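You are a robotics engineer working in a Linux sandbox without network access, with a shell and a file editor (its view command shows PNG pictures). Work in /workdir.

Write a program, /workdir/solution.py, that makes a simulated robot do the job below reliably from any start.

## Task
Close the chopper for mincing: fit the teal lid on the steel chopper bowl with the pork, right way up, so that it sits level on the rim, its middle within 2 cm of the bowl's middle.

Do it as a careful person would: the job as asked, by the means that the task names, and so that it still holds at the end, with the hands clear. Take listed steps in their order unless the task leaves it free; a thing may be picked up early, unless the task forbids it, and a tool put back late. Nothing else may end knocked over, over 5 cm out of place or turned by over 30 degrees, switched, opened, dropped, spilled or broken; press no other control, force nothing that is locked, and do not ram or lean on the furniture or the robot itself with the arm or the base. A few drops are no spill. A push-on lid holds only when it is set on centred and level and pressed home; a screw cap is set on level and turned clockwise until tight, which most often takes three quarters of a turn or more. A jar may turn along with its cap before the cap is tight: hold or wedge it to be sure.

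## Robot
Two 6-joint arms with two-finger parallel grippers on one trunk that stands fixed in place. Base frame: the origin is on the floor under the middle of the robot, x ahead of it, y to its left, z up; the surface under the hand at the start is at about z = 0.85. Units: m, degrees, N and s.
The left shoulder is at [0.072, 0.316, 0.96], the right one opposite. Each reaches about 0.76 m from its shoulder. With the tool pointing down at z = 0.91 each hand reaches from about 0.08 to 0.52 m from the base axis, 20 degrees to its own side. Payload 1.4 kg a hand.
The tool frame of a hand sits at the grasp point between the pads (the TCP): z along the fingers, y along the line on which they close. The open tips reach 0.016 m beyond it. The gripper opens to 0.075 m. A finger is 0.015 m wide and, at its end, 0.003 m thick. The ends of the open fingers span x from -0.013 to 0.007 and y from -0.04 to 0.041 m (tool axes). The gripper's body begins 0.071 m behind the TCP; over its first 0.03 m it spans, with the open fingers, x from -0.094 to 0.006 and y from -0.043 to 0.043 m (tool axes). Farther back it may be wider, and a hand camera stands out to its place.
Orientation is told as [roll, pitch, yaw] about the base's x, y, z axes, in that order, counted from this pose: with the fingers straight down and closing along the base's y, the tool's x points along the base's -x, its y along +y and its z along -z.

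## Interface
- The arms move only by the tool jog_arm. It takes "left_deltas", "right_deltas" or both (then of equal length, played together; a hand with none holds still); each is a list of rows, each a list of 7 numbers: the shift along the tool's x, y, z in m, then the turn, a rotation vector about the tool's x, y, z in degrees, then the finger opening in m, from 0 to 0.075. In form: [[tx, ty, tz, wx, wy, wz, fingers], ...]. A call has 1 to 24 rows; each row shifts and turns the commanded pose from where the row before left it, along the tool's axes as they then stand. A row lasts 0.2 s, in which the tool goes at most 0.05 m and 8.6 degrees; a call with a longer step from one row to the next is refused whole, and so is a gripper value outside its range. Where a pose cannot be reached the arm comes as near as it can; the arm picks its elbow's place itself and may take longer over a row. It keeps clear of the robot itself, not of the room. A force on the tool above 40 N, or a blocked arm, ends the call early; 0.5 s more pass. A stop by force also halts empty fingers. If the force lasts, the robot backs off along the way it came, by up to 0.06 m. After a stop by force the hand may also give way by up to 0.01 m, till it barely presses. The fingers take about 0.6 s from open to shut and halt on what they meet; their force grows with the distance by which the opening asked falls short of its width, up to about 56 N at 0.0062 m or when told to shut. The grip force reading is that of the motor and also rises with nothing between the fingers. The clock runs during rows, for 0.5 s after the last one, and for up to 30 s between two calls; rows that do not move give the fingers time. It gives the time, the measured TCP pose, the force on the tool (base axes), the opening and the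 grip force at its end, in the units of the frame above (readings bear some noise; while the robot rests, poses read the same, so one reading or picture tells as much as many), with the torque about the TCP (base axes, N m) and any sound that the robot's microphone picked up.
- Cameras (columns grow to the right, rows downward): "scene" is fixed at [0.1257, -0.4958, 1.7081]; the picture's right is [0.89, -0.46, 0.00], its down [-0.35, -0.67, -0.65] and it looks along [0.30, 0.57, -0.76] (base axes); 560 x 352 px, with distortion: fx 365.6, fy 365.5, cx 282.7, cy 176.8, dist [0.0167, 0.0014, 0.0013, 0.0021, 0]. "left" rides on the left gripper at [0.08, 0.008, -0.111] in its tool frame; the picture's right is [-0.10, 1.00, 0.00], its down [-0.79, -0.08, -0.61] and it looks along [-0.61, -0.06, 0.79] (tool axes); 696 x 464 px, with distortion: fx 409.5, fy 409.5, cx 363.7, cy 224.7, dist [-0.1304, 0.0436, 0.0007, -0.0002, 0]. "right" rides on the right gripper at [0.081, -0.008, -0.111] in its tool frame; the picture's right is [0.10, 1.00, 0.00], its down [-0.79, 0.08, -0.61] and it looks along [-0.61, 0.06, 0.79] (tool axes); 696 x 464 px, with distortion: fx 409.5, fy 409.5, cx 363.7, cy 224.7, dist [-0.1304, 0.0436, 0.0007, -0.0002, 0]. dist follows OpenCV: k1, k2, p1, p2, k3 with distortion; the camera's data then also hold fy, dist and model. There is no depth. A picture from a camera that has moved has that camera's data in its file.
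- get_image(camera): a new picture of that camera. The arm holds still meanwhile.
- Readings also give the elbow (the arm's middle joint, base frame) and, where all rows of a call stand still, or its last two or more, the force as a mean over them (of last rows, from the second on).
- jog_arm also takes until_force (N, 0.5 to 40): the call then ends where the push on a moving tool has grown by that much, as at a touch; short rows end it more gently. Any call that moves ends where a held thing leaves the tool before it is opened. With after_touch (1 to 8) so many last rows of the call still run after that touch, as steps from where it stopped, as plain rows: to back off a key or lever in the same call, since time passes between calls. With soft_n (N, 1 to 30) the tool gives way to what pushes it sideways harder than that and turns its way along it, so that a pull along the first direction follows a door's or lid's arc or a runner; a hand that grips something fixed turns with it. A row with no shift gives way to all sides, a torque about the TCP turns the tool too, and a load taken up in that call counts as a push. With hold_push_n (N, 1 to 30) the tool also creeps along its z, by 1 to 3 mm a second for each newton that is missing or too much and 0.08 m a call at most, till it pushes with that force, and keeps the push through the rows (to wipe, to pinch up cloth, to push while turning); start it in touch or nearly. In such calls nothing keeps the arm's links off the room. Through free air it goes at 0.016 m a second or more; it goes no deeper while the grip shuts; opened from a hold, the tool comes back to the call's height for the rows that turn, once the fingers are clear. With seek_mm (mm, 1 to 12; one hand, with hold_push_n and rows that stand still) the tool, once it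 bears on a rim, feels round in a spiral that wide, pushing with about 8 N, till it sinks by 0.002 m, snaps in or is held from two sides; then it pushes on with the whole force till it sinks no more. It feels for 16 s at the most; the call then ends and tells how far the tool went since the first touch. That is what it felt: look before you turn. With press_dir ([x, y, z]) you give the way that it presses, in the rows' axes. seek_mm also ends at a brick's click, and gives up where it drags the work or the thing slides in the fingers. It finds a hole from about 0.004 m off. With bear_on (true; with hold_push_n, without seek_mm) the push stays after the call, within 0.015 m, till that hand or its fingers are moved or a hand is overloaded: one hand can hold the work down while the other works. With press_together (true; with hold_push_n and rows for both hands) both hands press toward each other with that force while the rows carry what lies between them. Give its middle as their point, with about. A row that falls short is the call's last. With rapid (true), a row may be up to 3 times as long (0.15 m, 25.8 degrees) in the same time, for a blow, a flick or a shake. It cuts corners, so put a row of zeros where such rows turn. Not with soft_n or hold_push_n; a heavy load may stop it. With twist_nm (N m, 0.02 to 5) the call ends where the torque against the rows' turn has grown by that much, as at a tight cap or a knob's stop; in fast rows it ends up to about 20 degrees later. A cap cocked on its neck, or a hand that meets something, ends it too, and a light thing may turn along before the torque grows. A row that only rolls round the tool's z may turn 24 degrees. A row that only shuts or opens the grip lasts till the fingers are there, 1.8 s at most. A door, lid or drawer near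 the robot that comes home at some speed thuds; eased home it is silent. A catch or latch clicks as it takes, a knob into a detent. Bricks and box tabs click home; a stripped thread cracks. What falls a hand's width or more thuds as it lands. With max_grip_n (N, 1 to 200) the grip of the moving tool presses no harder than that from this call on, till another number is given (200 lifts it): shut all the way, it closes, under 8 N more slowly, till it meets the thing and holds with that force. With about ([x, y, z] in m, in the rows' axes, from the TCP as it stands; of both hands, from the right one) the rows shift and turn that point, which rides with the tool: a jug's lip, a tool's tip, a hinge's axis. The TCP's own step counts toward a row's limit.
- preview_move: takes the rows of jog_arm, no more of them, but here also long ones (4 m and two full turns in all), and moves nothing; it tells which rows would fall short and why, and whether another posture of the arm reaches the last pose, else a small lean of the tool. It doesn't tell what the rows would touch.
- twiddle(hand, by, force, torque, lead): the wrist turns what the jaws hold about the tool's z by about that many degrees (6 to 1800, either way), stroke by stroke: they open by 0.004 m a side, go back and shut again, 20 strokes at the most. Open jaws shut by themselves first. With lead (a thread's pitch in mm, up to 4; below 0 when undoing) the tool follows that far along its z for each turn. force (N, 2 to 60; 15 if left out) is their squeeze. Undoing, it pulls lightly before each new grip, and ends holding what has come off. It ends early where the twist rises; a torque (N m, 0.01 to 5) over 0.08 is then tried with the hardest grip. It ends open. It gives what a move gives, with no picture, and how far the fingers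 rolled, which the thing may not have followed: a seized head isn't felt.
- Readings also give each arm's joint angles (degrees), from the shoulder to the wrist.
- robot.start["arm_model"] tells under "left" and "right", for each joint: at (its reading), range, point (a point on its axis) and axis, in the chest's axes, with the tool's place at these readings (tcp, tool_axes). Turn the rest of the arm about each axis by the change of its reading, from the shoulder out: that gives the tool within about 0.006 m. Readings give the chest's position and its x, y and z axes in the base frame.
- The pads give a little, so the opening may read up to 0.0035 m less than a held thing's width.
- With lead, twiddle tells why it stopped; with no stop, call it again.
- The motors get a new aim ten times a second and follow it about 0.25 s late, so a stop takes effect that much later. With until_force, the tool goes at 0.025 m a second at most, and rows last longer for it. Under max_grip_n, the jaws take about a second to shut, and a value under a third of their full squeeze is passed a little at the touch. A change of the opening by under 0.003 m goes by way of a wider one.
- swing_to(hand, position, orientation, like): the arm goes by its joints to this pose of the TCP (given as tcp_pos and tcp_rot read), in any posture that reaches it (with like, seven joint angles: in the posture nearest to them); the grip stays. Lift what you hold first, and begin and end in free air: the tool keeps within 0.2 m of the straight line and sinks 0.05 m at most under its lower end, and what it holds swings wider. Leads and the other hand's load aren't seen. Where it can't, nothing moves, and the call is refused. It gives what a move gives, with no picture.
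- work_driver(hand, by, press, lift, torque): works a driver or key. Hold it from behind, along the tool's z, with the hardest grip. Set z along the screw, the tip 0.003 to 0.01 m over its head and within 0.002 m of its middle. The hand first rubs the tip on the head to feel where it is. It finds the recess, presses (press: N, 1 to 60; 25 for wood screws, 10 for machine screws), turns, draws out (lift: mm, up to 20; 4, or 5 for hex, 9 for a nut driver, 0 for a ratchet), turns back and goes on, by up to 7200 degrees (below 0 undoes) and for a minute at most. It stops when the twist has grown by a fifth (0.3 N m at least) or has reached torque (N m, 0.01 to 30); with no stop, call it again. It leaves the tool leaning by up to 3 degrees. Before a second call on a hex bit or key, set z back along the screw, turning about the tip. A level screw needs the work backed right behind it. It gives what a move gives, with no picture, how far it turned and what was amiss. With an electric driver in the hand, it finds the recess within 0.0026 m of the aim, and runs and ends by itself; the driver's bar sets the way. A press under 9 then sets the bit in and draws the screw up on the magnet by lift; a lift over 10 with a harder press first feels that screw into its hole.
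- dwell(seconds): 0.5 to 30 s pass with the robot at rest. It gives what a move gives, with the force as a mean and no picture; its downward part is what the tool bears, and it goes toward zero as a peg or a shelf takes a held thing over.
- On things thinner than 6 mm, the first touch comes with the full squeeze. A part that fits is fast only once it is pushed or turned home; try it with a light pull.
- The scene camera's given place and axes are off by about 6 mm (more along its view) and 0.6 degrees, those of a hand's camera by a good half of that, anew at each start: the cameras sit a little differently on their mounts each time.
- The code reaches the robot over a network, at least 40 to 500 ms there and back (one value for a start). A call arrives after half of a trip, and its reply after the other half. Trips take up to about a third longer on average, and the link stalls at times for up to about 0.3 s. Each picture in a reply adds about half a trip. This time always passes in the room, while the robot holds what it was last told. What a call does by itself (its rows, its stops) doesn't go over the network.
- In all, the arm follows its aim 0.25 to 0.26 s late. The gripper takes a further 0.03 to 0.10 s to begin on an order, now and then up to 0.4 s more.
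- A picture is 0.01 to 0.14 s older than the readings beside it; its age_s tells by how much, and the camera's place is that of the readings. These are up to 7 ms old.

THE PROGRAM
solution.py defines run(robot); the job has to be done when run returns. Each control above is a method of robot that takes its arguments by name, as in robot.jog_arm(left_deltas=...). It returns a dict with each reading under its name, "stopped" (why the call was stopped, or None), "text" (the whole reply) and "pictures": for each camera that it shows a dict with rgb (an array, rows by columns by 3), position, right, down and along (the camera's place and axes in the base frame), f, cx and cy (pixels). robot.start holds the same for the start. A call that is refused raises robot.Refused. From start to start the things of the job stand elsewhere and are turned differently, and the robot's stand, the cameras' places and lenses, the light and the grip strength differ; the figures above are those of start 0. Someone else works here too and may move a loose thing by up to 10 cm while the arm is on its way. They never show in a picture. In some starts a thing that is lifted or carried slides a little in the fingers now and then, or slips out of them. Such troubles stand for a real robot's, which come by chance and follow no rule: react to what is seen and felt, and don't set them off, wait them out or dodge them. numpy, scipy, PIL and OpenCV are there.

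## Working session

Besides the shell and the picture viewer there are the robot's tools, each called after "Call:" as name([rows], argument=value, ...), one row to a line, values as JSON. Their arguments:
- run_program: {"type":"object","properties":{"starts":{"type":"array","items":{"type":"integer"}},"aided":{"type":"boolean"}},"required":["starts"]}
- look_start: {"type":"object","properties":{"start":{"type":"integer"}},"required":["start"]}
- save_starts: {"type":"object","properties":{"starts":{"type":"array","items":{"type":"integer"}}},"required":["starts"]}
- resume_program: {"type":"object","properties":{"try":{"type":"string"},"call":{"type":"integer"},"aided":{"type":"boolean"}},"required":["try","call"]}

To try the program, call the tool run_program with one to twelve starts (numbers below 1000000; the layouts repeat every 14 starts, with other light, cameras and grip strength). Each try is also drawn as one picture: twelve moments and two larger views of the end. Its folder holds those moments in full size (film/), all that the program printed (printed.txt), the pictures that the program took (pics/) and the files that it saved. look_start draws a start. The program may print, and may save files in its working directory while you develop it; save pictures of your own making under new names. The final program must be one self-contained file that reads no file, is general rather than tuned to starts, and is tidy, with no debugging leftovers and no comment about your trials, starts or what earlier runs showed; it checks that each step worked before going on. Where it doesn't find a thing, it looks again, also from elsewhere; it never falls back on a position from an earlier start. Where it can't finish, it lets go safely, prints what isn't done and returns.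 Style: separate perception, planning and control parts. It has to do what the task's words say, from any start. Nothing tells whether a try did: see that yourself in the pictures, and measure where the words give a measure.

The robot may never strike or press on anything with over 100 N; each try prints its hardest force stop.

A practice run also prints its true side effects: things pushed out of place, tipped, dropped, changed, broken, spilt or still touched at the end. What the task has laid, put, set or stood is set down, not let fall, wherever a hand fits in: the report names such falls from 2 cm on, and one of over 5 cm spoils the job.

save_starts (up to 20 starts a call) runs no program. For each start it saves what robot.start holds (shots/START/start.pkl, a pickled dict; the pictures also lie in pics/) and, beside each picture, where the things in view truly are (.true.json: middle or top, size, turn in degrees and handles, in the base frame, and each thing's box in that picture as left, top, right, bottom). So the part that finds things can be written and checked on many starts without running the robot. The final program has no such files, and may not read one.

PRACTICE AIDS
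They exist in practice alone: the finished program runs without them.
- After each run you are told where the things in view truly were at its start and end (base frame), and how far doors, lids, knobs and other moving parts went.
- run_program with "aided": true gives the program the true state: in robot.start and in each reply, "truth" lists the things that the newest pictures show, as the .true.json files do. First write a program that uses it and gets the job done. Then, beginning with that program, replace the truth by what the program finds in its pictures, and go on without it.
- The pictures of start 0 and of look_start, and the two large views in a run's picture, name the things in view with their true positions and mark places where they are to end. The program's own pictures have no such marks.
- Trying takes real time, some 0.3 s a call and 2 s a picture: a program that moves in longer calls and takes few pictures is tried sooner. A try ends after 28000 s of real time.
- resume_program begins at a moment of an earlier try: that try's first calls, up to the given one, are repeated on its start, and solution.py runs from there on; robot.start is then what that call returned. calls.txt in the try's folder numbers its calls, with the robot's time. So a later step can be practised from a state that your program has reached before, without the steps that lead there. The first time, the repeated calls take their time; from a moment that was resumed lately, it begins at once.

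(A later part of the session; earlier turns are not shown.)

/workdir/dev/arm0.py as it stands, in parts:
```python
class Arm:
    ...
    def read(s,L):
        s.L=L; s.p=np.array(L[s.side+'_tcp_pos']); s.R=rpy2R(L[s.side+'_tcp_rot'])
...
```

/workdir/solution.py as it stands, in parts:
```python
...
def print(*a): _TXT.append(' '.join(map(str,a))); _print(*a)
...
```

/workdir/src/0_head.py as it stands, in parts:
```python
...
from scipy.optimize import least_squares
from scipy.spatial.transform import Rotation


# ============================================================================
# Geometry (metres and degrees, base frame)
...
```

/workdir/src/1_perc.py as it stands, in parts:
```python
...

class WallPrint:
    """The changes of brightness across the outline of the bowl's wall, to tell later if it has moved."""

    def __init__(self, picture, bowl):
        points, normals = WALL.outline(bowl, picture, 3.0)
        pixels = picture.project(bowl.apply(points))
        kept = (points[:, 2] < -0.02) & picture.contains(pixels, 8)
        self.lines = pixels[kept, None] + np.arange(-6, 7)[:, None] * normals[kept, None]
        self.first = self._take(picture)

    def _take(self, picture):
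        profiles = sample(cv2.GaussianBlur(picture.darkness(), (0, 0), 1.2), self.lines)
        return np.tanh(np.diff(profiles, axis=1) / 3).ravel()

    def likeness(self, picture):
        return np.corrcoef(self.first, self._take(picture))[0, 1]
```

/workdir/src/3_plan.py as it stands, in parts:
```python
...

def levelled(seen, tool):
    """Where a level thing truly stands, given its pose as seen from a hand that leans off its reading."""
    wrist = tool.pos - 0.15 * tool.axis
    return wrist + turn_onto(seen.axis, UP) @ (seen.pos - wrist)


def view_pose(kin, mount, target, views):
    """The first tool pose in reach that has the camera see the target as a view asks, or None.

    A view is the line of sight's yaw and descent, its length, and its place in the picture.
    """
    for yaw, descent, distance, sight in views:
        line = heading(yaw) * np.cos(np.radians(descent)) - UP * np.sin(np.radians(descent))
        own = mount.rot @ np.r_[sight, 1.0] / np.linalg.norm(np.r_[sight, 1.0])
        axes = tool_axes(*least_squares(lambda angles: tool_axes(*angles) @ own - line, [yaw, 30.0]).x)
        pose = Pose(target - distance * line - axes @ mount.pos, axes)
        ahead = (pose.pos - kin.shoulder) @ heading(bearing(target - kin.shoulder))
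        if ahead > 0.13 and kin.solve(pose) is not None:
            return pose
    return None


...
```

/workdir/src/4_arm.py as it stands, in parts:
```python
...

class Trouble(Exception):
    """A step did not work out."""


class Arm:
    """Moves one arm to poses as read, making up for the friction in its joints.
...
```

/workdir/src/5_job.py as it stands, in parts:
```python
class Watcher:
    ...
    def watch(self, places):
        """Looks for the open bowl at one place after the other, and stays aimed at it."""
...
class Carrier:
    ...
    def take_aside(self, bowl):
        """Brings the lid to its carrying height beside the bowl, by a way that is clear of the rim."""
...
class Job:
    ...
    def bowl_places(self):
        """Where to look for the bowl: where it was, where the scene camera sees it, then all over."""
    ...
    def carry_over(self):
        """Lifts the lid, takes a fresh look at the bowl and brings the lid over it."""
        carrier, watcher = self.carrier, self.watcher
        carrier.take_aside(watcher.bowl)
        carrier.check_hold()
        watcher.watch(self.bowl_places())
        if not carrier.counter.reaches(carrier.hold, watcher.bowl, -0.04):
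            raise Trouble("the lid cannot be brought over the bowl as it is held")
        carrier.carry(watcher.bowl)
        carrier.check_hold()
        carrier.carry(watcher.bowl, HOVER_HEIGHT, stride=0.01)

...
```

Call:
run_program(starts=[7,5,4,16], aided=true)

```text
start 7: the program ran to its end; ended at 251 s after 145 calls; force stops 0; side effects: none; picture: runs/019_start7/film.png
truly, at the start (base frame, m): teal chopper lid middle [0.653, 0.384, 0.871], turned -90.0 degrees; chopper bowl rim top [0.581, 0.081, 0.98], turned -90.0 degrees; orange gas valve middle [0.113, 0.488, 0.655], turned to 0.0 degrees (shut 0.0, open 180.0); shallow steel pan middle [0.738, -0.448, 0.896], turned -90.0 degrees; domed steel lid middle [0.738, -0.448, 0.963], turned -90.0 degrees; black induction cooker middle [0.757, -0.177, 0.88], turned -90.0 degrees; dark steel tray middle [0.755, -0.519, 0.858], turned -90.0 degrees; white chopper spindle middle [0.581, 0.081, 0.931], turned -90.0 degrees; steel chopper bowl middle [0.581, 0.081, 0.916], turned -66.0 degrees; dark red dishcloth middle [0.667, -0.632, 0.86], its own corners [[0.606, -0.567, 0.857], [0.605, -0.692, 0.857], [0.61, -0.695, 0.863], [0.609, -0.57, 0.863]], 52% lying open; steel stock pot middle [0.805, -0.176, 1.005], turned -90.0 degrees
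truly, at the end (base frame, m): teal chopper lid middle [0.582, 0.08, 0.992], turned -115.0 degrees; chopper bowl rim top [0.581, 0.081, 0.98], turned -90.0 degrees; cooker less key middle [0.603, -0.222, 0.91], slid to -0.0 (shut 0.0, open 0.002); steel chopper bowl middle [0.581, 0.081, 0.916], turned -66.0 degrees; cooker more key middle [0.603, -0.253, 0.91], slid to -0.0 (shut 0.0, open 0.002); white chopper spindle middle [0.581, 0.081, 0.931], turned -90.0 degrees; cooker power key middle [0.603, -0.286, 0.91], slid to -0.0 (shut 0.0, open 0.002); steel stock pot middle [0.805, -0.176, 1.005], turned -90.0 degrees; black induction cooker middle [0.757, -0.177, 0.88], turned -90.0 degrees; domed steel lid middle [0.738, -0.448, 0.963], turned -90.0 degrees
truly, parts that move: orange gas valve turns from 0 (shut) to 180 (open) degrees: 0 at the start, 0 to 0 on the way, 0 at the end; pulse key slides from 0 (shut) to 3 (open) mm: -0 at the start, -0 to -0 on the way, -0 at the end; round middle key slides from 0 (shut) to 3 (open) mm: -0 at the start, -0 to -0 on the way, -0 at the end; crescent key slides from 0 (shut) to 3 (open) mm: -0 at the start, -0 to -0 on the way, -0 at the end; top left drawer unit drawer slides from 0 (shut) to 495 (open) mm: 0 at the start, 0 to 0 on the way, 0 at the end; interlock pin slides from 0 (shut) to 5 (open) mm: -0 at the start, -0 to -0 on the way, -0 at the end; cooker less key slides from 0 (shut) to 2 (open) mm: -0 at the start, -0 to -0 on the way, -0 at the end; cooker more key slides from 0 (shut) to 2 (open) mm: -0 at the start, -0 to -0 on the way, -0 at the end
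LAID [0.753, 0.385, 0.871] 0 bowl [0.581, 0.081, 0.98]
LAID [0.639, 0.292, 0.871] 0 bowl [0.581, 0.081, 0.98]
Trouble: pretended.
The chopper is closed: the lid lies 2.9 mm off centre, -0.2 mm above its seat and tilted by 0.9 degrees.

start 5: the program ran to its end; ended at 200 s after 141 calls; force stops 0; side effects: none; picture: runs/019_start5/film.png
truly, at the start (base frame, m): teal chopper lid middle [0.625, 0.291, 0.871], turned -90.0 degrees; chopper bowl rim top [0.581, -0.019, 0.98], turned -90.0 degrees; cooker less key middle [0.603, -0.322, 0.91], slid to -0.0 (shut 0.0, open 0.002); white chopper spindle middle [0.581, -0.019, 0.931], turned -90.0 degrees; steel chopper bowl middle [0.581, -0.019, 0.916], turned -66.0 degrees; yellow gas hose middle [0.69, 0.504, 0.827]; black induction cooker middle [0.757, -0.277, 0.88], turned -90.0 degrees; orange gas valve middle [0.113, 0.388, 0.655], turned to 0.0 degrees (shut 0.0, open 180.0); top left drawer unit drawer middle [0.732, -0.125, 0.721], slid to 0.0 (shut 0.0, open 0.495); steel stock pot middle [0.805, -0.276, 1.005], turned -90.0 degrees; shallow steel pan middle [0.738, -0.548, 0.896], turned -90.0 degrees; cereal bowl middle [0.642, 0.315, 0.524], turned -98.0 degrees
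truly, at the end (base frame, m): teal chopper lid middle [0.582, -0.019, 0.992], turned -133.0 degrees; chopper bowl rim top [0.581, -0.019, 0.98], turned -90.0 degrees; steel chopper bowl middle [0.581, -0.019, 0.916], turned -66.0 degrees; white chopper spindle middle [0.581, -0.019, 0.931], turned -90.0 degrees; cooker less key middle [0.603, -0.322, 0.91], slid to -0.0 (shut 0.0, open 0.002); cooker more key middle [0.603, -0.353, 0.91], slid to -0.0 (shut 0.0, open 0.002); cooker power key middle [0.603, -0.386, 0.91], slid to -0.0 (shut 0.0, open 0.002); steel stock pot middle [0.805, -0.276, 1.005], turned -90.0 degrees; black induction cooker middle [0.757, -0.277, 0.88], turned -90.0 degrees
truly, parts that move: cooker less key slides from 0 (shut) to 2 (open) mm: -0 at the start, -0 to -0 on the way, -0 at the end; orange gas valve turns from 0 (shut) to 180 (open) degrees: 0 at the start, 0 to 0 on the way, 0 at the end; top left drawer unit drawer slides from 0 (shut) to 495 (open) mm: 0 at the start, 0 to 0 on the way, 0 at the end; cooker more key slides from 0 (shut) to 2 (open) mm: -0 at the start, -0 to -0 on the way, -0 at the end; pulse key slides from 0 (shut) to 3 (open) mm: -0 at the start, -0 to -0 on the way, -0 at the end; cooker power key slides from 0 (shut) to 2 (open) mm: -0 at the start, -0 to -0 on the way, -0 at the end; round middle key slides from 0 (shut) to 3 (open) mm: -0 at the start, -0 to -0 on the way, -0 at the end; crescent key slides from 0 (shut) to 3 (open) mm: -0 at the start, -0 to -0 on the way, -0 at the end
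LAID [0.638, 0.358, 0.88] 5 bowl [0.581, -0.019, 0.98]
LAID [0.585, 0.19, 0.871] 0 bowl [0.581, -0.019, 0.98]
Trouble: pretended.
The chopper is closed: the lid lies 1.8 mm off centre, -0.0 mm above its seat and tilted by 0.8 degrees.

start 4: the program ran to its end; ended at 188 s after 99 calls; force stops 0; side effects: none; picture: runs/019_start4/film.png
truly, at the start (base frame, m): teal chopper lid middle [0.556, 0.349, 0.871], turned -90.0 degrees; chopper bowl rim top [0.531, 0.031, 0.98], turned -90.0 degrees; black induction cooker middle [0.707, -0.227, 0.88], turned -90.0 degrees; orange gas valve middle [0.063, 0.438, 0.655], turned to 0.0 degrees (shut 0.0, open 180.0); shallow steel pan middle [0.688, -0.498, 0.896], turned -90.0 degrees; domed steel lid middle [0.688, -0.498, 0.963], turned -90.0 degrees; white chopper spindle middle [0.531, 0.031, 0.931], turned -90.0 degrees; steel chopper bowl middle [0.531, 0.031, 0.916], turned -66.0 degrees; steel stock pot middle [0.755, -0.226, 1.005], turned -90.0 degrees; top left drawer unit drawer middle [0.682, -0.075, 0.721], slid to 0.0 (shut 0.0, open 0.495); yellow gas hose middle [0.64, 0.554, 0.827]; dark steel tray middle [0.705, -0.569, 0.858], turned -90.0 degrees; dark red dishcloth middle [0.617, -0.682, 0.86], its own corners [[0.556, -0.617, 0.857], [0.555, -0.742, 0.857], [0.56, -0.745, 0.863], [0.559, -0.62, 0.863]], 52% lying open
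truly, at the end (base frame, m): teal chopper lid middle [0.532, 0.031, 0.992], turned -127.0 degrees; chopper bowl rim top [0.531, 0.031, 0.98], turned -90.0 degrees; steel chopper bowl middle [0.531, 0.031, 0.916], turned -66.0 degrees; white chopper spindle middle [0.531, 0.031, 0.931], turned -90.0 degrees; cooker less key middle [0.553, -0.272, 0.91], slid to -0.0 (shut 0.0, open 0.002); cooker more key middle [0.553, -0.303, 0.91], slid to -0.0 (shut 0.0, open 0.002); cooker power key middle [0.553, -0.336, 0.91], slid to -0.0 (shut 0.0, open 0.002); steel stock pot middle [0.755, -0.226, 1.005], turned -90.0 degrees; black induction cooker middle [0.707, -0.227, 0.88], turned -90.0 degrees
truly, parts that move: orange gas valve turns from 0 (shut) to 180 (open) degrees: 0 at the start, 0 to 0 on the way, 0 at the end; top left drawer unit drawer slides from 0 (shut) to 495 (open) mm: 0 at the start, 0 to 0 on the way, 0 at the end; cooker less key slides from 0 (shut) to 2 (open) mm: -0 at the start, -0 to -0 on the way, -0 at the end; cooker more key slides from 0 (shut) to 2 (open) mm: -0 at the start, -0 to -0 on the way, -0 at the end; cooker power key slides from 0 (shut) to 2 (open) mm: -0 at the start, -0 to -0 on the way, -0 at the end; pulse key slides from 0 (shut) to 3 (open) mm: -0 at the start, -0 to -0 on the way, -0 at the end; round middle key slides from 0 (shut) to 3 (open) mm: -0 at the start, -0 to -0 on the way, -0 at the end; crescent key slides from 0 (shut) to 3 (open) mm: -0 at the start, -0 to -0 on the way, -0 at the end
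LAID [0.503, 0.241, 0.871] 0 bowl [0.531, 0.031, 0.98]
Trouble: pretended.
The chopper is closed: the lid lies 1.3 mm off centre, -0.1 mm above its seat and tilted by 0.8 degrees.

start 16: the program ran to its end; ended at 195 s after 136 calls; force stops 0; side effects: none; picture: runs/019_start16/film.png
truly, at the start (base frame, m): teal chopper lid middle [0.528, 0.334, 0.871], turned -90.0 degrees; chopper bowl rim top [0.481, 0.031, 0.98], turned -90.0 degrees; black induction cooker middle [0.657, -0.227, 0.88], turned -90.0 degrees; shallow steel pan middle [0.638, -0.498, 0.896], turned -90.0 degrees; domed steel lid middle [0.638, -0.498, 0.963], turned -90.0 degrees; steel stock pot middle [0.705, -0.226, 1.005], turned -90.0 degrees; white chopper spindle middle [0.481, 0.031, 0.931], turned -90.0 degrees; steel chopper bowl middle [0.481, 0.031, 0.916], turned -66.0 degrees; yellow gas hose middle [0.59, 0.554, 0.827]; dark steel tray middle [0.655, -0.569, 0.858], turned -90.0 degrees; second left drawer unit drawer middle [0.632, -0.075, 0.579], slid to 0.0 (shut 0.0, open 0.495)
truly, at the end (base frame, m): teal chopper lid middle [0.482, 0.03, 0.992], turned -125.0 degrees; chopper bowl rim top [0.481, 0.031, 0.98], turned -90.0 degrees; cooker less key middle [0.503, -0.272, 0.91], slid to -0.0 (shut 0.0, open 0.002); cooker more key middle [0.503, -0.303, 0.91], slid to -0.0 (shut 0.0, open 0.002); steel chopper bowl middle [0.481, 0.031, 0.916], turned -66.0 degrees; white chopper spindle middle [0.48, 0.03, 0.931], turned -90.0 degrees; cooker power key middle [0.503, -0.336, 0.91], slid to -0.0 (shut 0.0, open 0.002); steel stock pot middle [0.705, -0.226, 1.005], turned -90.0 degrees; black induction cooker middle [0.657,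 -0.227, 0.88], turned -90.0 degrees; domed steel lid middle [0.638, -0.498, 0.963], turned -90.0 degrees
truly, parts that move: second left drawer unit drawer slides from 0 (shut) to 495 (open) mm: 0 at the start, 0 to 0 on the way, 0 at the end; cooker power key slides from 0 (shut) to 2 (open) mm: -0 at the start, -0 to -0 on the way, -0 at the end; cooker less key slides from 0 (shut) to 2 (open) mm: -0 at the start, -0 to -0 on the way, -0 at the end; cooker more key slides from 0 (shut) to 2 (open) mm: -0 at the start, -0 to -0 on the way, -0 at the end; pulse key slides from 0 (shut) to 3 (open) mm: -0 at the start, -0 to -0 on the way, -0 at the end; top left drawer unit drawer slides from 0 (shut) to 495 (open) mm: 0 at the start, 0 to 0 on the way, 0 at the end; round middle key slides from 0 (shut) to 3 (open) mm: -0 at the start, -0 to -0 on the way, -0 at the end; crescent key slides from 0 (shut) to 3 (open) mm: -0 at the start, -0 to -0 on the way, -0 at the end
LAID [0.454, 0.382, 0.871] 0 bowl [0.481, 0.031, 0.98]
LAID [0.557, 0.234, 0.871] 0 bowl [0.481, 0.031, 0.98]
Trouble: pretended.
The chopper is closed: the lid lies 2.1 mm off centre, -0.2 mm above its seat and tilted by 0.3 degrees.
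```

```bash
cd /workdir; grep -h PINCH runs/019*/dbg.txt | sed 's/.*lean=//' | sort | uniq -c; python3 - <<'E'
p='src/4_arm.py'; s=open(p).read()
t='''class Trouble(Exception):
    """A step did not work out."""


'''
s=s.replace(t,''); open(p,'w').write(s)
p='src/0_head.py'; s=open(p).read()
s=s.replace('''from scipy.spatial.transform import Rotation


''','''from scipy.spatial.transform import Rotation


'''+t,1); open(p,'w').write(s)
p='src/3_plan.py'; s=open(p).read()
lev=s[s.index("def levelled"):s.index("def view_pose")]
s=s.replace(lev,''); open(p,'w').write(s)
p='src/1_perc.py'; s=open(p).read()
s=s.replace("class WallPrint:",lev+"class WallPrint:"); open(p,'w').write(s)
p='src/5_job.py'; s=open(p).read()
s=s.replace('''        carrier.take_aside(watcher.bowl)
''','''        if carrier.low:
            watcher.watch(self.bowl_places())
        carrier.take_aside(watcher.bowl)
''')
open(p,'w').write(s)
E
cat > final.sh <<'E'
cd /workdir; python3 - <<'P'
import glob
s='\n\n\n'.join(open(f).read().strip('\n') for f in sorted(glob.glob('src/[0-9]_*.py')))+'\n'
open('solution.py','w').write(s)
P
python3 -c "import solution"; rm -rf __pycache__
E
sh final.sh; awk 'length>120{print FILENAME": "FNR": "length}' solution.py; python3 -m pyflakes solution.py 2>&1 | head; python3 - <<'E'
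import ast,re
s=open('/workdir/solution.py').read(); t=ast.parse(s)
names=set()
for n in ast.walk(t):
    if isinstance(n,(ast.FunctionDef,ast.ClassDef)): names.add(n.name)
    if isinstance(n,ast.Name) and isinstance(n.ctx,ast.Store): names.add(n.id)
    if isinstance(n,ast.Attribute) and isinstance(n.ctx,ast.Store): names.add(n.attr)
    if isinstance(n,ast.arg): names.add(n.arg)
print([n for n in names if len(re.findall(r'\b'+n+r'\b',s))<2]); print(len(s.split('\n')))
E
sed -n '/^class Arm/,$p' solution.py
```

```text
     10 54)
      1 58)
python3.13: No module named pyflakes
['__matmul__', '__str__', 'run', 'force']
1092
class Arm:
    """Moves one arm to poses as read, making up for the friction in its joints.

    A joint rests a little short of its command, on the side that it came from.
    `slack` follows that difference, and each move asks for it in advance.
    """
    FRICTION = np.array([0.14, 0.68, 0.42, 0.30, 0.14, 0.19])
    ROW_TURN = 6.0

    def __init__(self, robot, side):
        self.robot, self.side = robot, side
        self.kin = Kinematics(robot.start, side)
        self.slack = np.zeros(6)
        self.opening = 0.075
        self._read(robot.start)
        self.mount = self.pose.inverse() @ Picture(robot.start["pictures"][side]).pose

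    def _read(self, reply):
        def reading(name):
            return np.array(reply[f"{self.side}_{name}"], float)
        axes = Rotation.from_euler("xyz", reading("tcp_rot"), degrees=True).as_matrix() @ TOOL_DOWN
        self.pose = Pose(reading("tcp_pos"), axes)
        self.width = float(reading("grip_width"))
        self.force = reading("ft_force")
        coarse = reading("joint angles")[Kinematics.JOINTS]
        fine = self.kin.solve(self.pose, coarse)
        self.joints = coarse if fine is None else fine

    def _play(self, path, rest=1):
        """Runs the rows that lead along a list of poses."""
        rows = []
        for here, there in zip(path, path[1:]):
            step = here.inverse() @ there
            rows.append([*step.pos.tolist(), *turn_vector(step.rot).tolist(), self.opening])
        rows += [[0.0] * 6 + [self.opening]] * rest
        for first in range(0, len(rows), 24):
            reply = self.robot.jog_arm(**{f"{self.side}_deltas": rows[first:first + 24]})
            self._read(reply)
            if reply["stopped"] or f"{self.side} hand out of reach" in reply["text"]:
                self.slack = np.zeros(6)
                raise Trouble(reply["stopped"] or f"the {self.side} arm fell short")

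    def _path(self, first, last, stride):
        """Poses between two postures: a straight line if in reach, else by the joints."""
        start, end = self.kin.forward(first), self.kin.forward(last)
        distance, angle = start.gap(end)
        count = int(np.ceil(max(distance / stride, angle / self.ROW_TURN, 1)))
        line, joints = [start.toward(end, k / count) for k in range(count + 1)], first
        for pose in line[1:-1]:
            joints = self.kin.solve(pose, joints)
            if joints is None:
                return [self.kin.forward(q) for q in np.linspace(first, last, 2 * count + 1)]
        return line

    def _move(self, pose, stride):
        """Takes up the slack of the joints, then moves along a line."""
        goal = self.kin.solve(pose, self.joints)
        if goal is None:
            raise Trouble(f"the {self.side} hand cannot reach {np.round(pose.pos, 3)}")
        lead = self._lag(goal - self.joints)
        self._play(self._path(self.joints + self.slack, self.joints + lead, 0.03)[:-1]
                   + self._path(self.joints + lead, goal + lead, stride))
        self.slack = goal + lead - self.joints

    def _lag(self, way):
        """How far free joints rest short of their command after going this way."""
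        return np.where(np.abs(way) > 0.07, np.sign(way), np.clip(self.slack / self.FRICTION, -1, 1)) * self.FRICTION

    def go(self, pose, stride=0.03, within=0.006, tries=3):
        """Moves, by a stride a row, till the tool is read within a distance of the pose."""
        for _ in range(tries):
            before = self.joints
            self._move(pose, stride)
            self.slack = self._lag(self.joints - before)
            distance, angle = self.pose.gap(pose)
            if distance < within and angle < 400 * within:
                return

    def ease(self, pose):
        """Moves slowly toward a pose that may lie beyond a touch; the next move takes the push off again."""
        self._move(pose, 0.004)

    def set_fingers(self, opening):
        self.opening = opening
        self._play([], rest=3)

    def look(self):
        return Picture(self.robot.get_image(camera=self.side)["pictures"][self.side])


class Watcher:
    """The right hand, held still with its camera on the bowl. Its poses are set level by the bowl's rim."""

    def __init__(self, robot):
        self.arm = Arm(robot, "right")
        self.aim = None     # the place that the camera is aimed at
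        self.bowl = None    # the middle of the rim
        self.skew = None    # takes a level pose to that pose as this camera sees it
        self.wall = None

    def watch(self, places):
        """Looks for the open bowl at one place after the other, and stays aimed at it."""
        arm = self.arm
        arm.opening = 0.0
        for place in places:
            for _ in range(4):
                if self.aim is None or np.linalg.norm(self.aim - place) > 0.02:
                    view = bowl_view(arm.kin, arm.mount, place)
                    if view is None:
                        break
                    arm.go(view)
                    self.aim = place
                picture = arm.look()
                seen = find_bowl(picture, place)
                place, bowl = seen.pose.pos, levelled(seen.pose, arm.pose)
                if seen.score < 0.5 or seen.pose.tilt > 12 or abs(bowl[2] - RIM_Z) > 0.03:
                    break
                if seen.score > 0.75 and np.linalg.norm(self.aim - place) <= 0.02:
                    self.bowl, self.wall = bowl, WallPrint(picture, seen.pose)
                    self.skew = Pose(place, turn_onto(UP, seen.pose.axis)) @ upright(-bowl)
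                    return
        raise Trouble("the bowl was not found")

    def measure(self, expected, shift_spread=0.005, turn_spread=2.0):
        """How the lid stands to its seat, and whether the bowl still stands where it was seen."""
        picture = self.arm.look()
        seen = follow_lid(picture, self.skew @ expected, shift_spread, turn_spread)
        if seen.score < 0.7:
            wider = follow_lid(picture, self.skew @ expected, 3 * shift_spread, 3 * turn_spread)
            seen = max(seen, wider, key=lambda sighting: sighting.score)
        if seen.score < 0.55:
            raise Trouble("the lid is not seen over the bowl")
        return Offset(self.skew.inverse() @ seen.pose, self.bowl), self.wall.likeness(picture) > 0.65


class Carrier:
    """The left hand, which finds, pinches and carries the lid. Its poses are as this arm reads them."""

    def __init__(self, robot):
        self.arm = Arm(robot, "left")
        self.counter = None
        self.hold = None    # the held lid in the tool's frame
        self.lid = None     # where the lid was last seen or held
        self.spare = 0.015  # the reach beyond the bowl that a pinch should allow

    @property
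    def holding(self):
        return self.hold is not None and self.arm.width > 0.001

    @property
    def low(self):
        """Whether the lid is about level and just above the counter."""
        return self.lid.tilt < 15 and self.lid.pos[2] < self.counter.flat.pos[2] + 0.06

    def find(self, places):
        """Looks for the lid at one place after the other."""
        arm = self.arm
        arm.opening = 0.0
        for place in places:
            for _ in range(3):
                view = lid_view(arm.kin, arm.mount, place)
                if view is None:
                    break
                arm.go(view)
                seen = find_lid(arm.look())
                if seen.match < 0.5:
                    break
                moved, place = np.linalg.norm((seen.pose.pos - place)[:2]), seen.pose.pos
                if seen.score > 0.6 and moved < 0.06:
                    self.lid = seen.pose
                    return
        raise Trouble("the lid was not found")

    def _follow(self, shift_spread, turn_spread, least_match):
        seen = follow_lid(self.arm.look(), self.lid, shift_spread, turn_spread)
        if seen.match < least_match or seen.in_view < 0.3:
            raise Trouble("the lid is not where it was")
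        self.lid = seen.pose

    def _come_over(self, bowl):
        """Brings the open fingers over the collar's wall, looking afresh on the way."""
        arm = self.arm
        if self.lid.tilt > 90:
            raise Trouble("the lid lies upside down")
        pinch = plan_pinch(self.counter or Counter(arm.kin, self.lid), self.lid, bowl, self.spare)
        arm.opening = PINCH_OPENING
        arm.go(pinch.pose(self.lid, 0.080, 0.090))
        arm.go(pinch.pose(self.lid, 0.062, 0.075), 0.015, 0.002)
        self._follow(0.010, 2.0, 0.65)
        arm.go(pinch.pose(self.lid, 0.054), 0.015, 0.002)
        self._follow(0.004, 1.0, 0.55)
        arm.go(pinch.pose(self.lid, 0.046), 0.005, 0.0015)
        return pinch

    def _touch_down(self, pinch):
        """Lowers the fingers astride the wall till the dome holds them back."""
        arm, lags = self.arm, [0.0]
        for height in np.arange(0.039, 0.017, -0.003):
            goal = pinch.pose(self.lid, height)
            arm.go(goal, 0.004, tries=1)
            lags.append((arm.pose.pos - goal.pos) @ self.lid.axis)
            if lags[-2] > 0.001 and lags[-1] > lags[-2] + 0.0015:
                break
        self._follow(0.003, 1.0, 0.45)
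        if not astride(arm.pose.inverse() @ self.lid):
            raise Trouble("the fingers are not astride the collar")

    def pick(self, bowl):
        """Pinches the collar's wall and lifts the lid a little."""
        arm = self.arm
        self._touch_down(self._come_over(bowl))
        arm.set_fingers(0.0)
        if not 0.001 < arm.width < 0.010:
            raise Trouble("the fingers did not shut on the collar")
        self.hold = arm.pose.inverse() @ self.lid
        self.counter = self.counter or Counter(arm.kin, self.lid)
        self.bring(self.lid.shifted(0.014 * (UP + self.lid.axis)), 0.008)
        self.check_hold()

    def check_hold(self):
        """Sees how the lid now sits in the fingers."""
        self._follow(0.004, 2.5, 0.4)
        self.hold = self.arm.pose.inverse() @ self.lid

    def bring(self, lid, stride=0.02, within=0.006, touching=False):
        """Moves the held lid to a pose, or toward one where it may touch something."""
        arm = self.arm
        tool = within_reach(arm.kin, lid @ self.hold.inverse(), lid.pos, arm.joints)
        try:
            if touching:
                arm.ease(tool)
            else:
                arm.go(tool, stride, within)
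        finally:
            self.lid = arm.pose @ self.hold
        if not self.holding:
            raise Trouble("the lid has left the fingers")

    def carry(self, place, height=CARRY_HEIGHT, **options):
        """Brings the lid, level, to a height above a place on the counter."""
        self.bring(self.counter.carried(self.hold, place, height), **options)

    def take_aside(self, bowl):
        """Brings the lid to its carrying height beside the bowl, by a way that is clear of the rim."""
        if self.low:
            place = beside(self.arm.kin, bowl, self.lid.pos)
            if np.linalg.norm(place - self.lid.pos) > 0.005:
                self.bring(Pose(place, self.lid.rot), 0.01)
        else:
            place = beside(self.arm.kin, bowl, self.counter.flat.pos)
            self.carry(self.lid.pos)
        self.carry(place)

    def put_down(self, bowl):
        """Sets the held lid on the counter, clear of the bowl."""
        if not self.low:
            self.take_aside(bowl)
        place = self.lid.pos
        self.carry(place, 0.025)
        self.carry(place, -0.004, touching=True)

    def let_go(self):
        """Opens the fingers and draws the hand up and back."""
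        arm = self.arm
        arm.set_fingers(PINCH_OPENING)
        self.hold = None
        if arm.pose.pos[2] < TRAVEL_Z - 0.03:
            for pose, stride in zip(way_out(arm.kin, arm.pose, arm.joints), (0.008, 0.03, 0.03)):
                arm.go(pose, stride, tries=1)


class Job:
    """The steps of the job, each checked, and what to do when one fails."""

    def __init__(self, robot):
        self.robot = robot
        self.watcher, self.carrier = Watcher(robot), Carrier(robot)

    def scene(self):
        return Picture(self.robot.get_image(camera="scene")["pictures"]["scene"])

    def bowl_places(self):
        """Where to look for the bowl: where it was, where the scene camera sees it, then all over."""
        if self.watcher.bowl is not None:
            yield self.watcher.aim
        seen = find_bowl(self.scene())
        if seen.score > 0.5:
            yield seen.pose.pos
        yield from (place + RIM_Z * UP for place in SWEEP)

    def lid_places(self):
        """Where to look for the lid: where the scene camera sees it, where it was, then all over."""
        seen = find_lid(self.scene())
        if seen.score > 0.4:
            yield seen.pose.pos
        if self.carrier.lid is not None:
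            yield np.r_[self.carrier.lid.pos[:2], COUNTER_Z]
        yield from (place + [0.0, 0.3, COUNTER_Z] for place in SWEEP)
        yield self.watcher.bowl

    def already_closed(self):
        """How the lid lies where it was found seated on the bowl, else None."""
        lid, bowl = self.carrier.lid, self.watcher.bowl
        if np.linalg.norm(lid.pos - bowl) > 0.07 or lid.tilt > 10:
            return None
        try:
            offset, _ = self.watcher.measure(upright(bowl - SKIRT_DEPTH * UP, bearing(lid.rot[:, 0])))
        except Trouble:
            return None
        return offset if offset.seated else None

    def carry_over(self):
        """Lifts the lid, takes a fresh look at the bowl and brings the lid over it."""
        carrier, watcher = self.carrier, self.watcher
        if carrier.low:
            watcher.watch(self.bowl_places())
        carrier.take_aside(watcher.bowl)
        carrier.check_hold()
        watcher.watch(self.bowl_places())
        if not carrier.counter.reaches(carrier.hold, watcher.bowl, -0.04):
            raise Trouble("the lid cannot be brought over the bowl as it is held")
        carrier.carry(watcher.bowl)
        carrier.check_hold()
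        carrier.carry(watcher.bowl, HOVER_HEIGHT, stride=0.01)

    def lower(self):
        """Steers the lid down onto the rim; gives its pose there, or None where the bowl has been moved."""
        carrier, watcher, descent = self.carrier, self.watcher, Descent()
        expected = upright(watcher.bowl + (HOVER_HEIGHT - RIM_HEIGHT) * UP, bearing(carrier.lid.rot[:, 0]))
        offset, bowl_stayed = watcher.measure(expected, 0.02, 4.0)
        for _ in range(35):
            if offset.gap > 0.03 and not bowl_stayed:
                return None
            if offset.seated:
                return offset.lid
            step = descent.step(offset)
            if step is None:
                break
            gap, shift = step
            before = carrier.lid
            carrier.bring(Pose(before.pos + shift, turn_onto(offset.lid.axis, UP) @ before.rot),
                          0.005, 0.0015, touching=gap < SKIRT_DEPTH)
            after, lid = carrier.lid, offset.lid
            offset, bowl_stayed = watcher.measure(Pose(lid.pos + after.pos - before.pos,
                                                       after.rot @ before.rot.T @ lid.rot))
        carrier.spare += 0.02
        raise Trouble("the lid does not come down on the rim")

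    def attempt(self):
        """Does the job once; gives how the lid lies with the hand clear of it."""
        carrier, watcher = self.carrier, self.watcher
        if watcher.bowl is None:
            for arm in (carrier.arm, watcher.arm):
                arm.go(arm.pose.shifted(max(RIM_Z - arm.pose.pos[2], 0.0) * UP))
            watcher.watch(self.bowl_places())
        carrier.find(self.lid_places())
        offset = self.already_closed()
        if offset is not None:
            return offset
        carrier.pick(watcher.bowl)
        for _ in range(3):
            self.carry_over()
            lid = self.lower()
            if lid is not None:
                break
        else:
            raise Trouble("the bowl does not stay where it was seen")
        carrier.let_go()
        offset, _ = watcher.measure(lid)
        if not offset.seated:
            raise Trouble(f"the lid lies {offset}")
        return offset

    def back_off(self):
        """Leaves the left hand empty and clear, after setting the lid down if it is still held."""
        carrier = self.carrier
        try:
            if carrier.holding:
                carrier.put_down(self.watcher.bowl)
        except (Trouble, self.robot.Refused) as trouble:
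            print(f"While setting the lid down: {trouble}.")
        try:
            carrier.let_go()
        except (Trouble, self.robot.Refused) as trouble:
            print(f"While drawing back: {trouble}.")


def run(robot):
    job = Job(robot)
    for _ in range(ATTEMPTS):
        try:
            print(f"The chopper is closed: the lid lies {job.attempt()}.")
            return
        except (Trouble, robot.Refused) as trouble:
            print(f"Trouble: {trouble}.")
            job.back_off()
    print("Not done: the lid does not sit on the bowl.")
```

```bash
cd /workdir; ls; cat final.sh build.sh; wc -l src/*.py solution.py
```

```text
build.sh
dev
final.sh
pics
runs
shots
solution.py
src
start0
v
cd /workdir; python3 - <<'P'
import glob
s='\n\n\n'.join(open(f).read().strip('\n') for f in sorted(glob.glob('src/[0-9]_*.py')))+'\n'
open('solution.py','w').write(s)
P
python3 -c "import solution"; rm -rf __pycache__
cd /workdir; cat src/[0-9]_*.py dev/harness.py > solution.py; python3 -c "import solution"; rm -rf __pycache__
  111 src/0_head.py
  320 src/1_perc.py
   48 src/2_kin.py
  209 src/3_plan.py
   94 src/4_arm.py
  307 src/5_job.py
 1091 solution.py
 2180 total
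```

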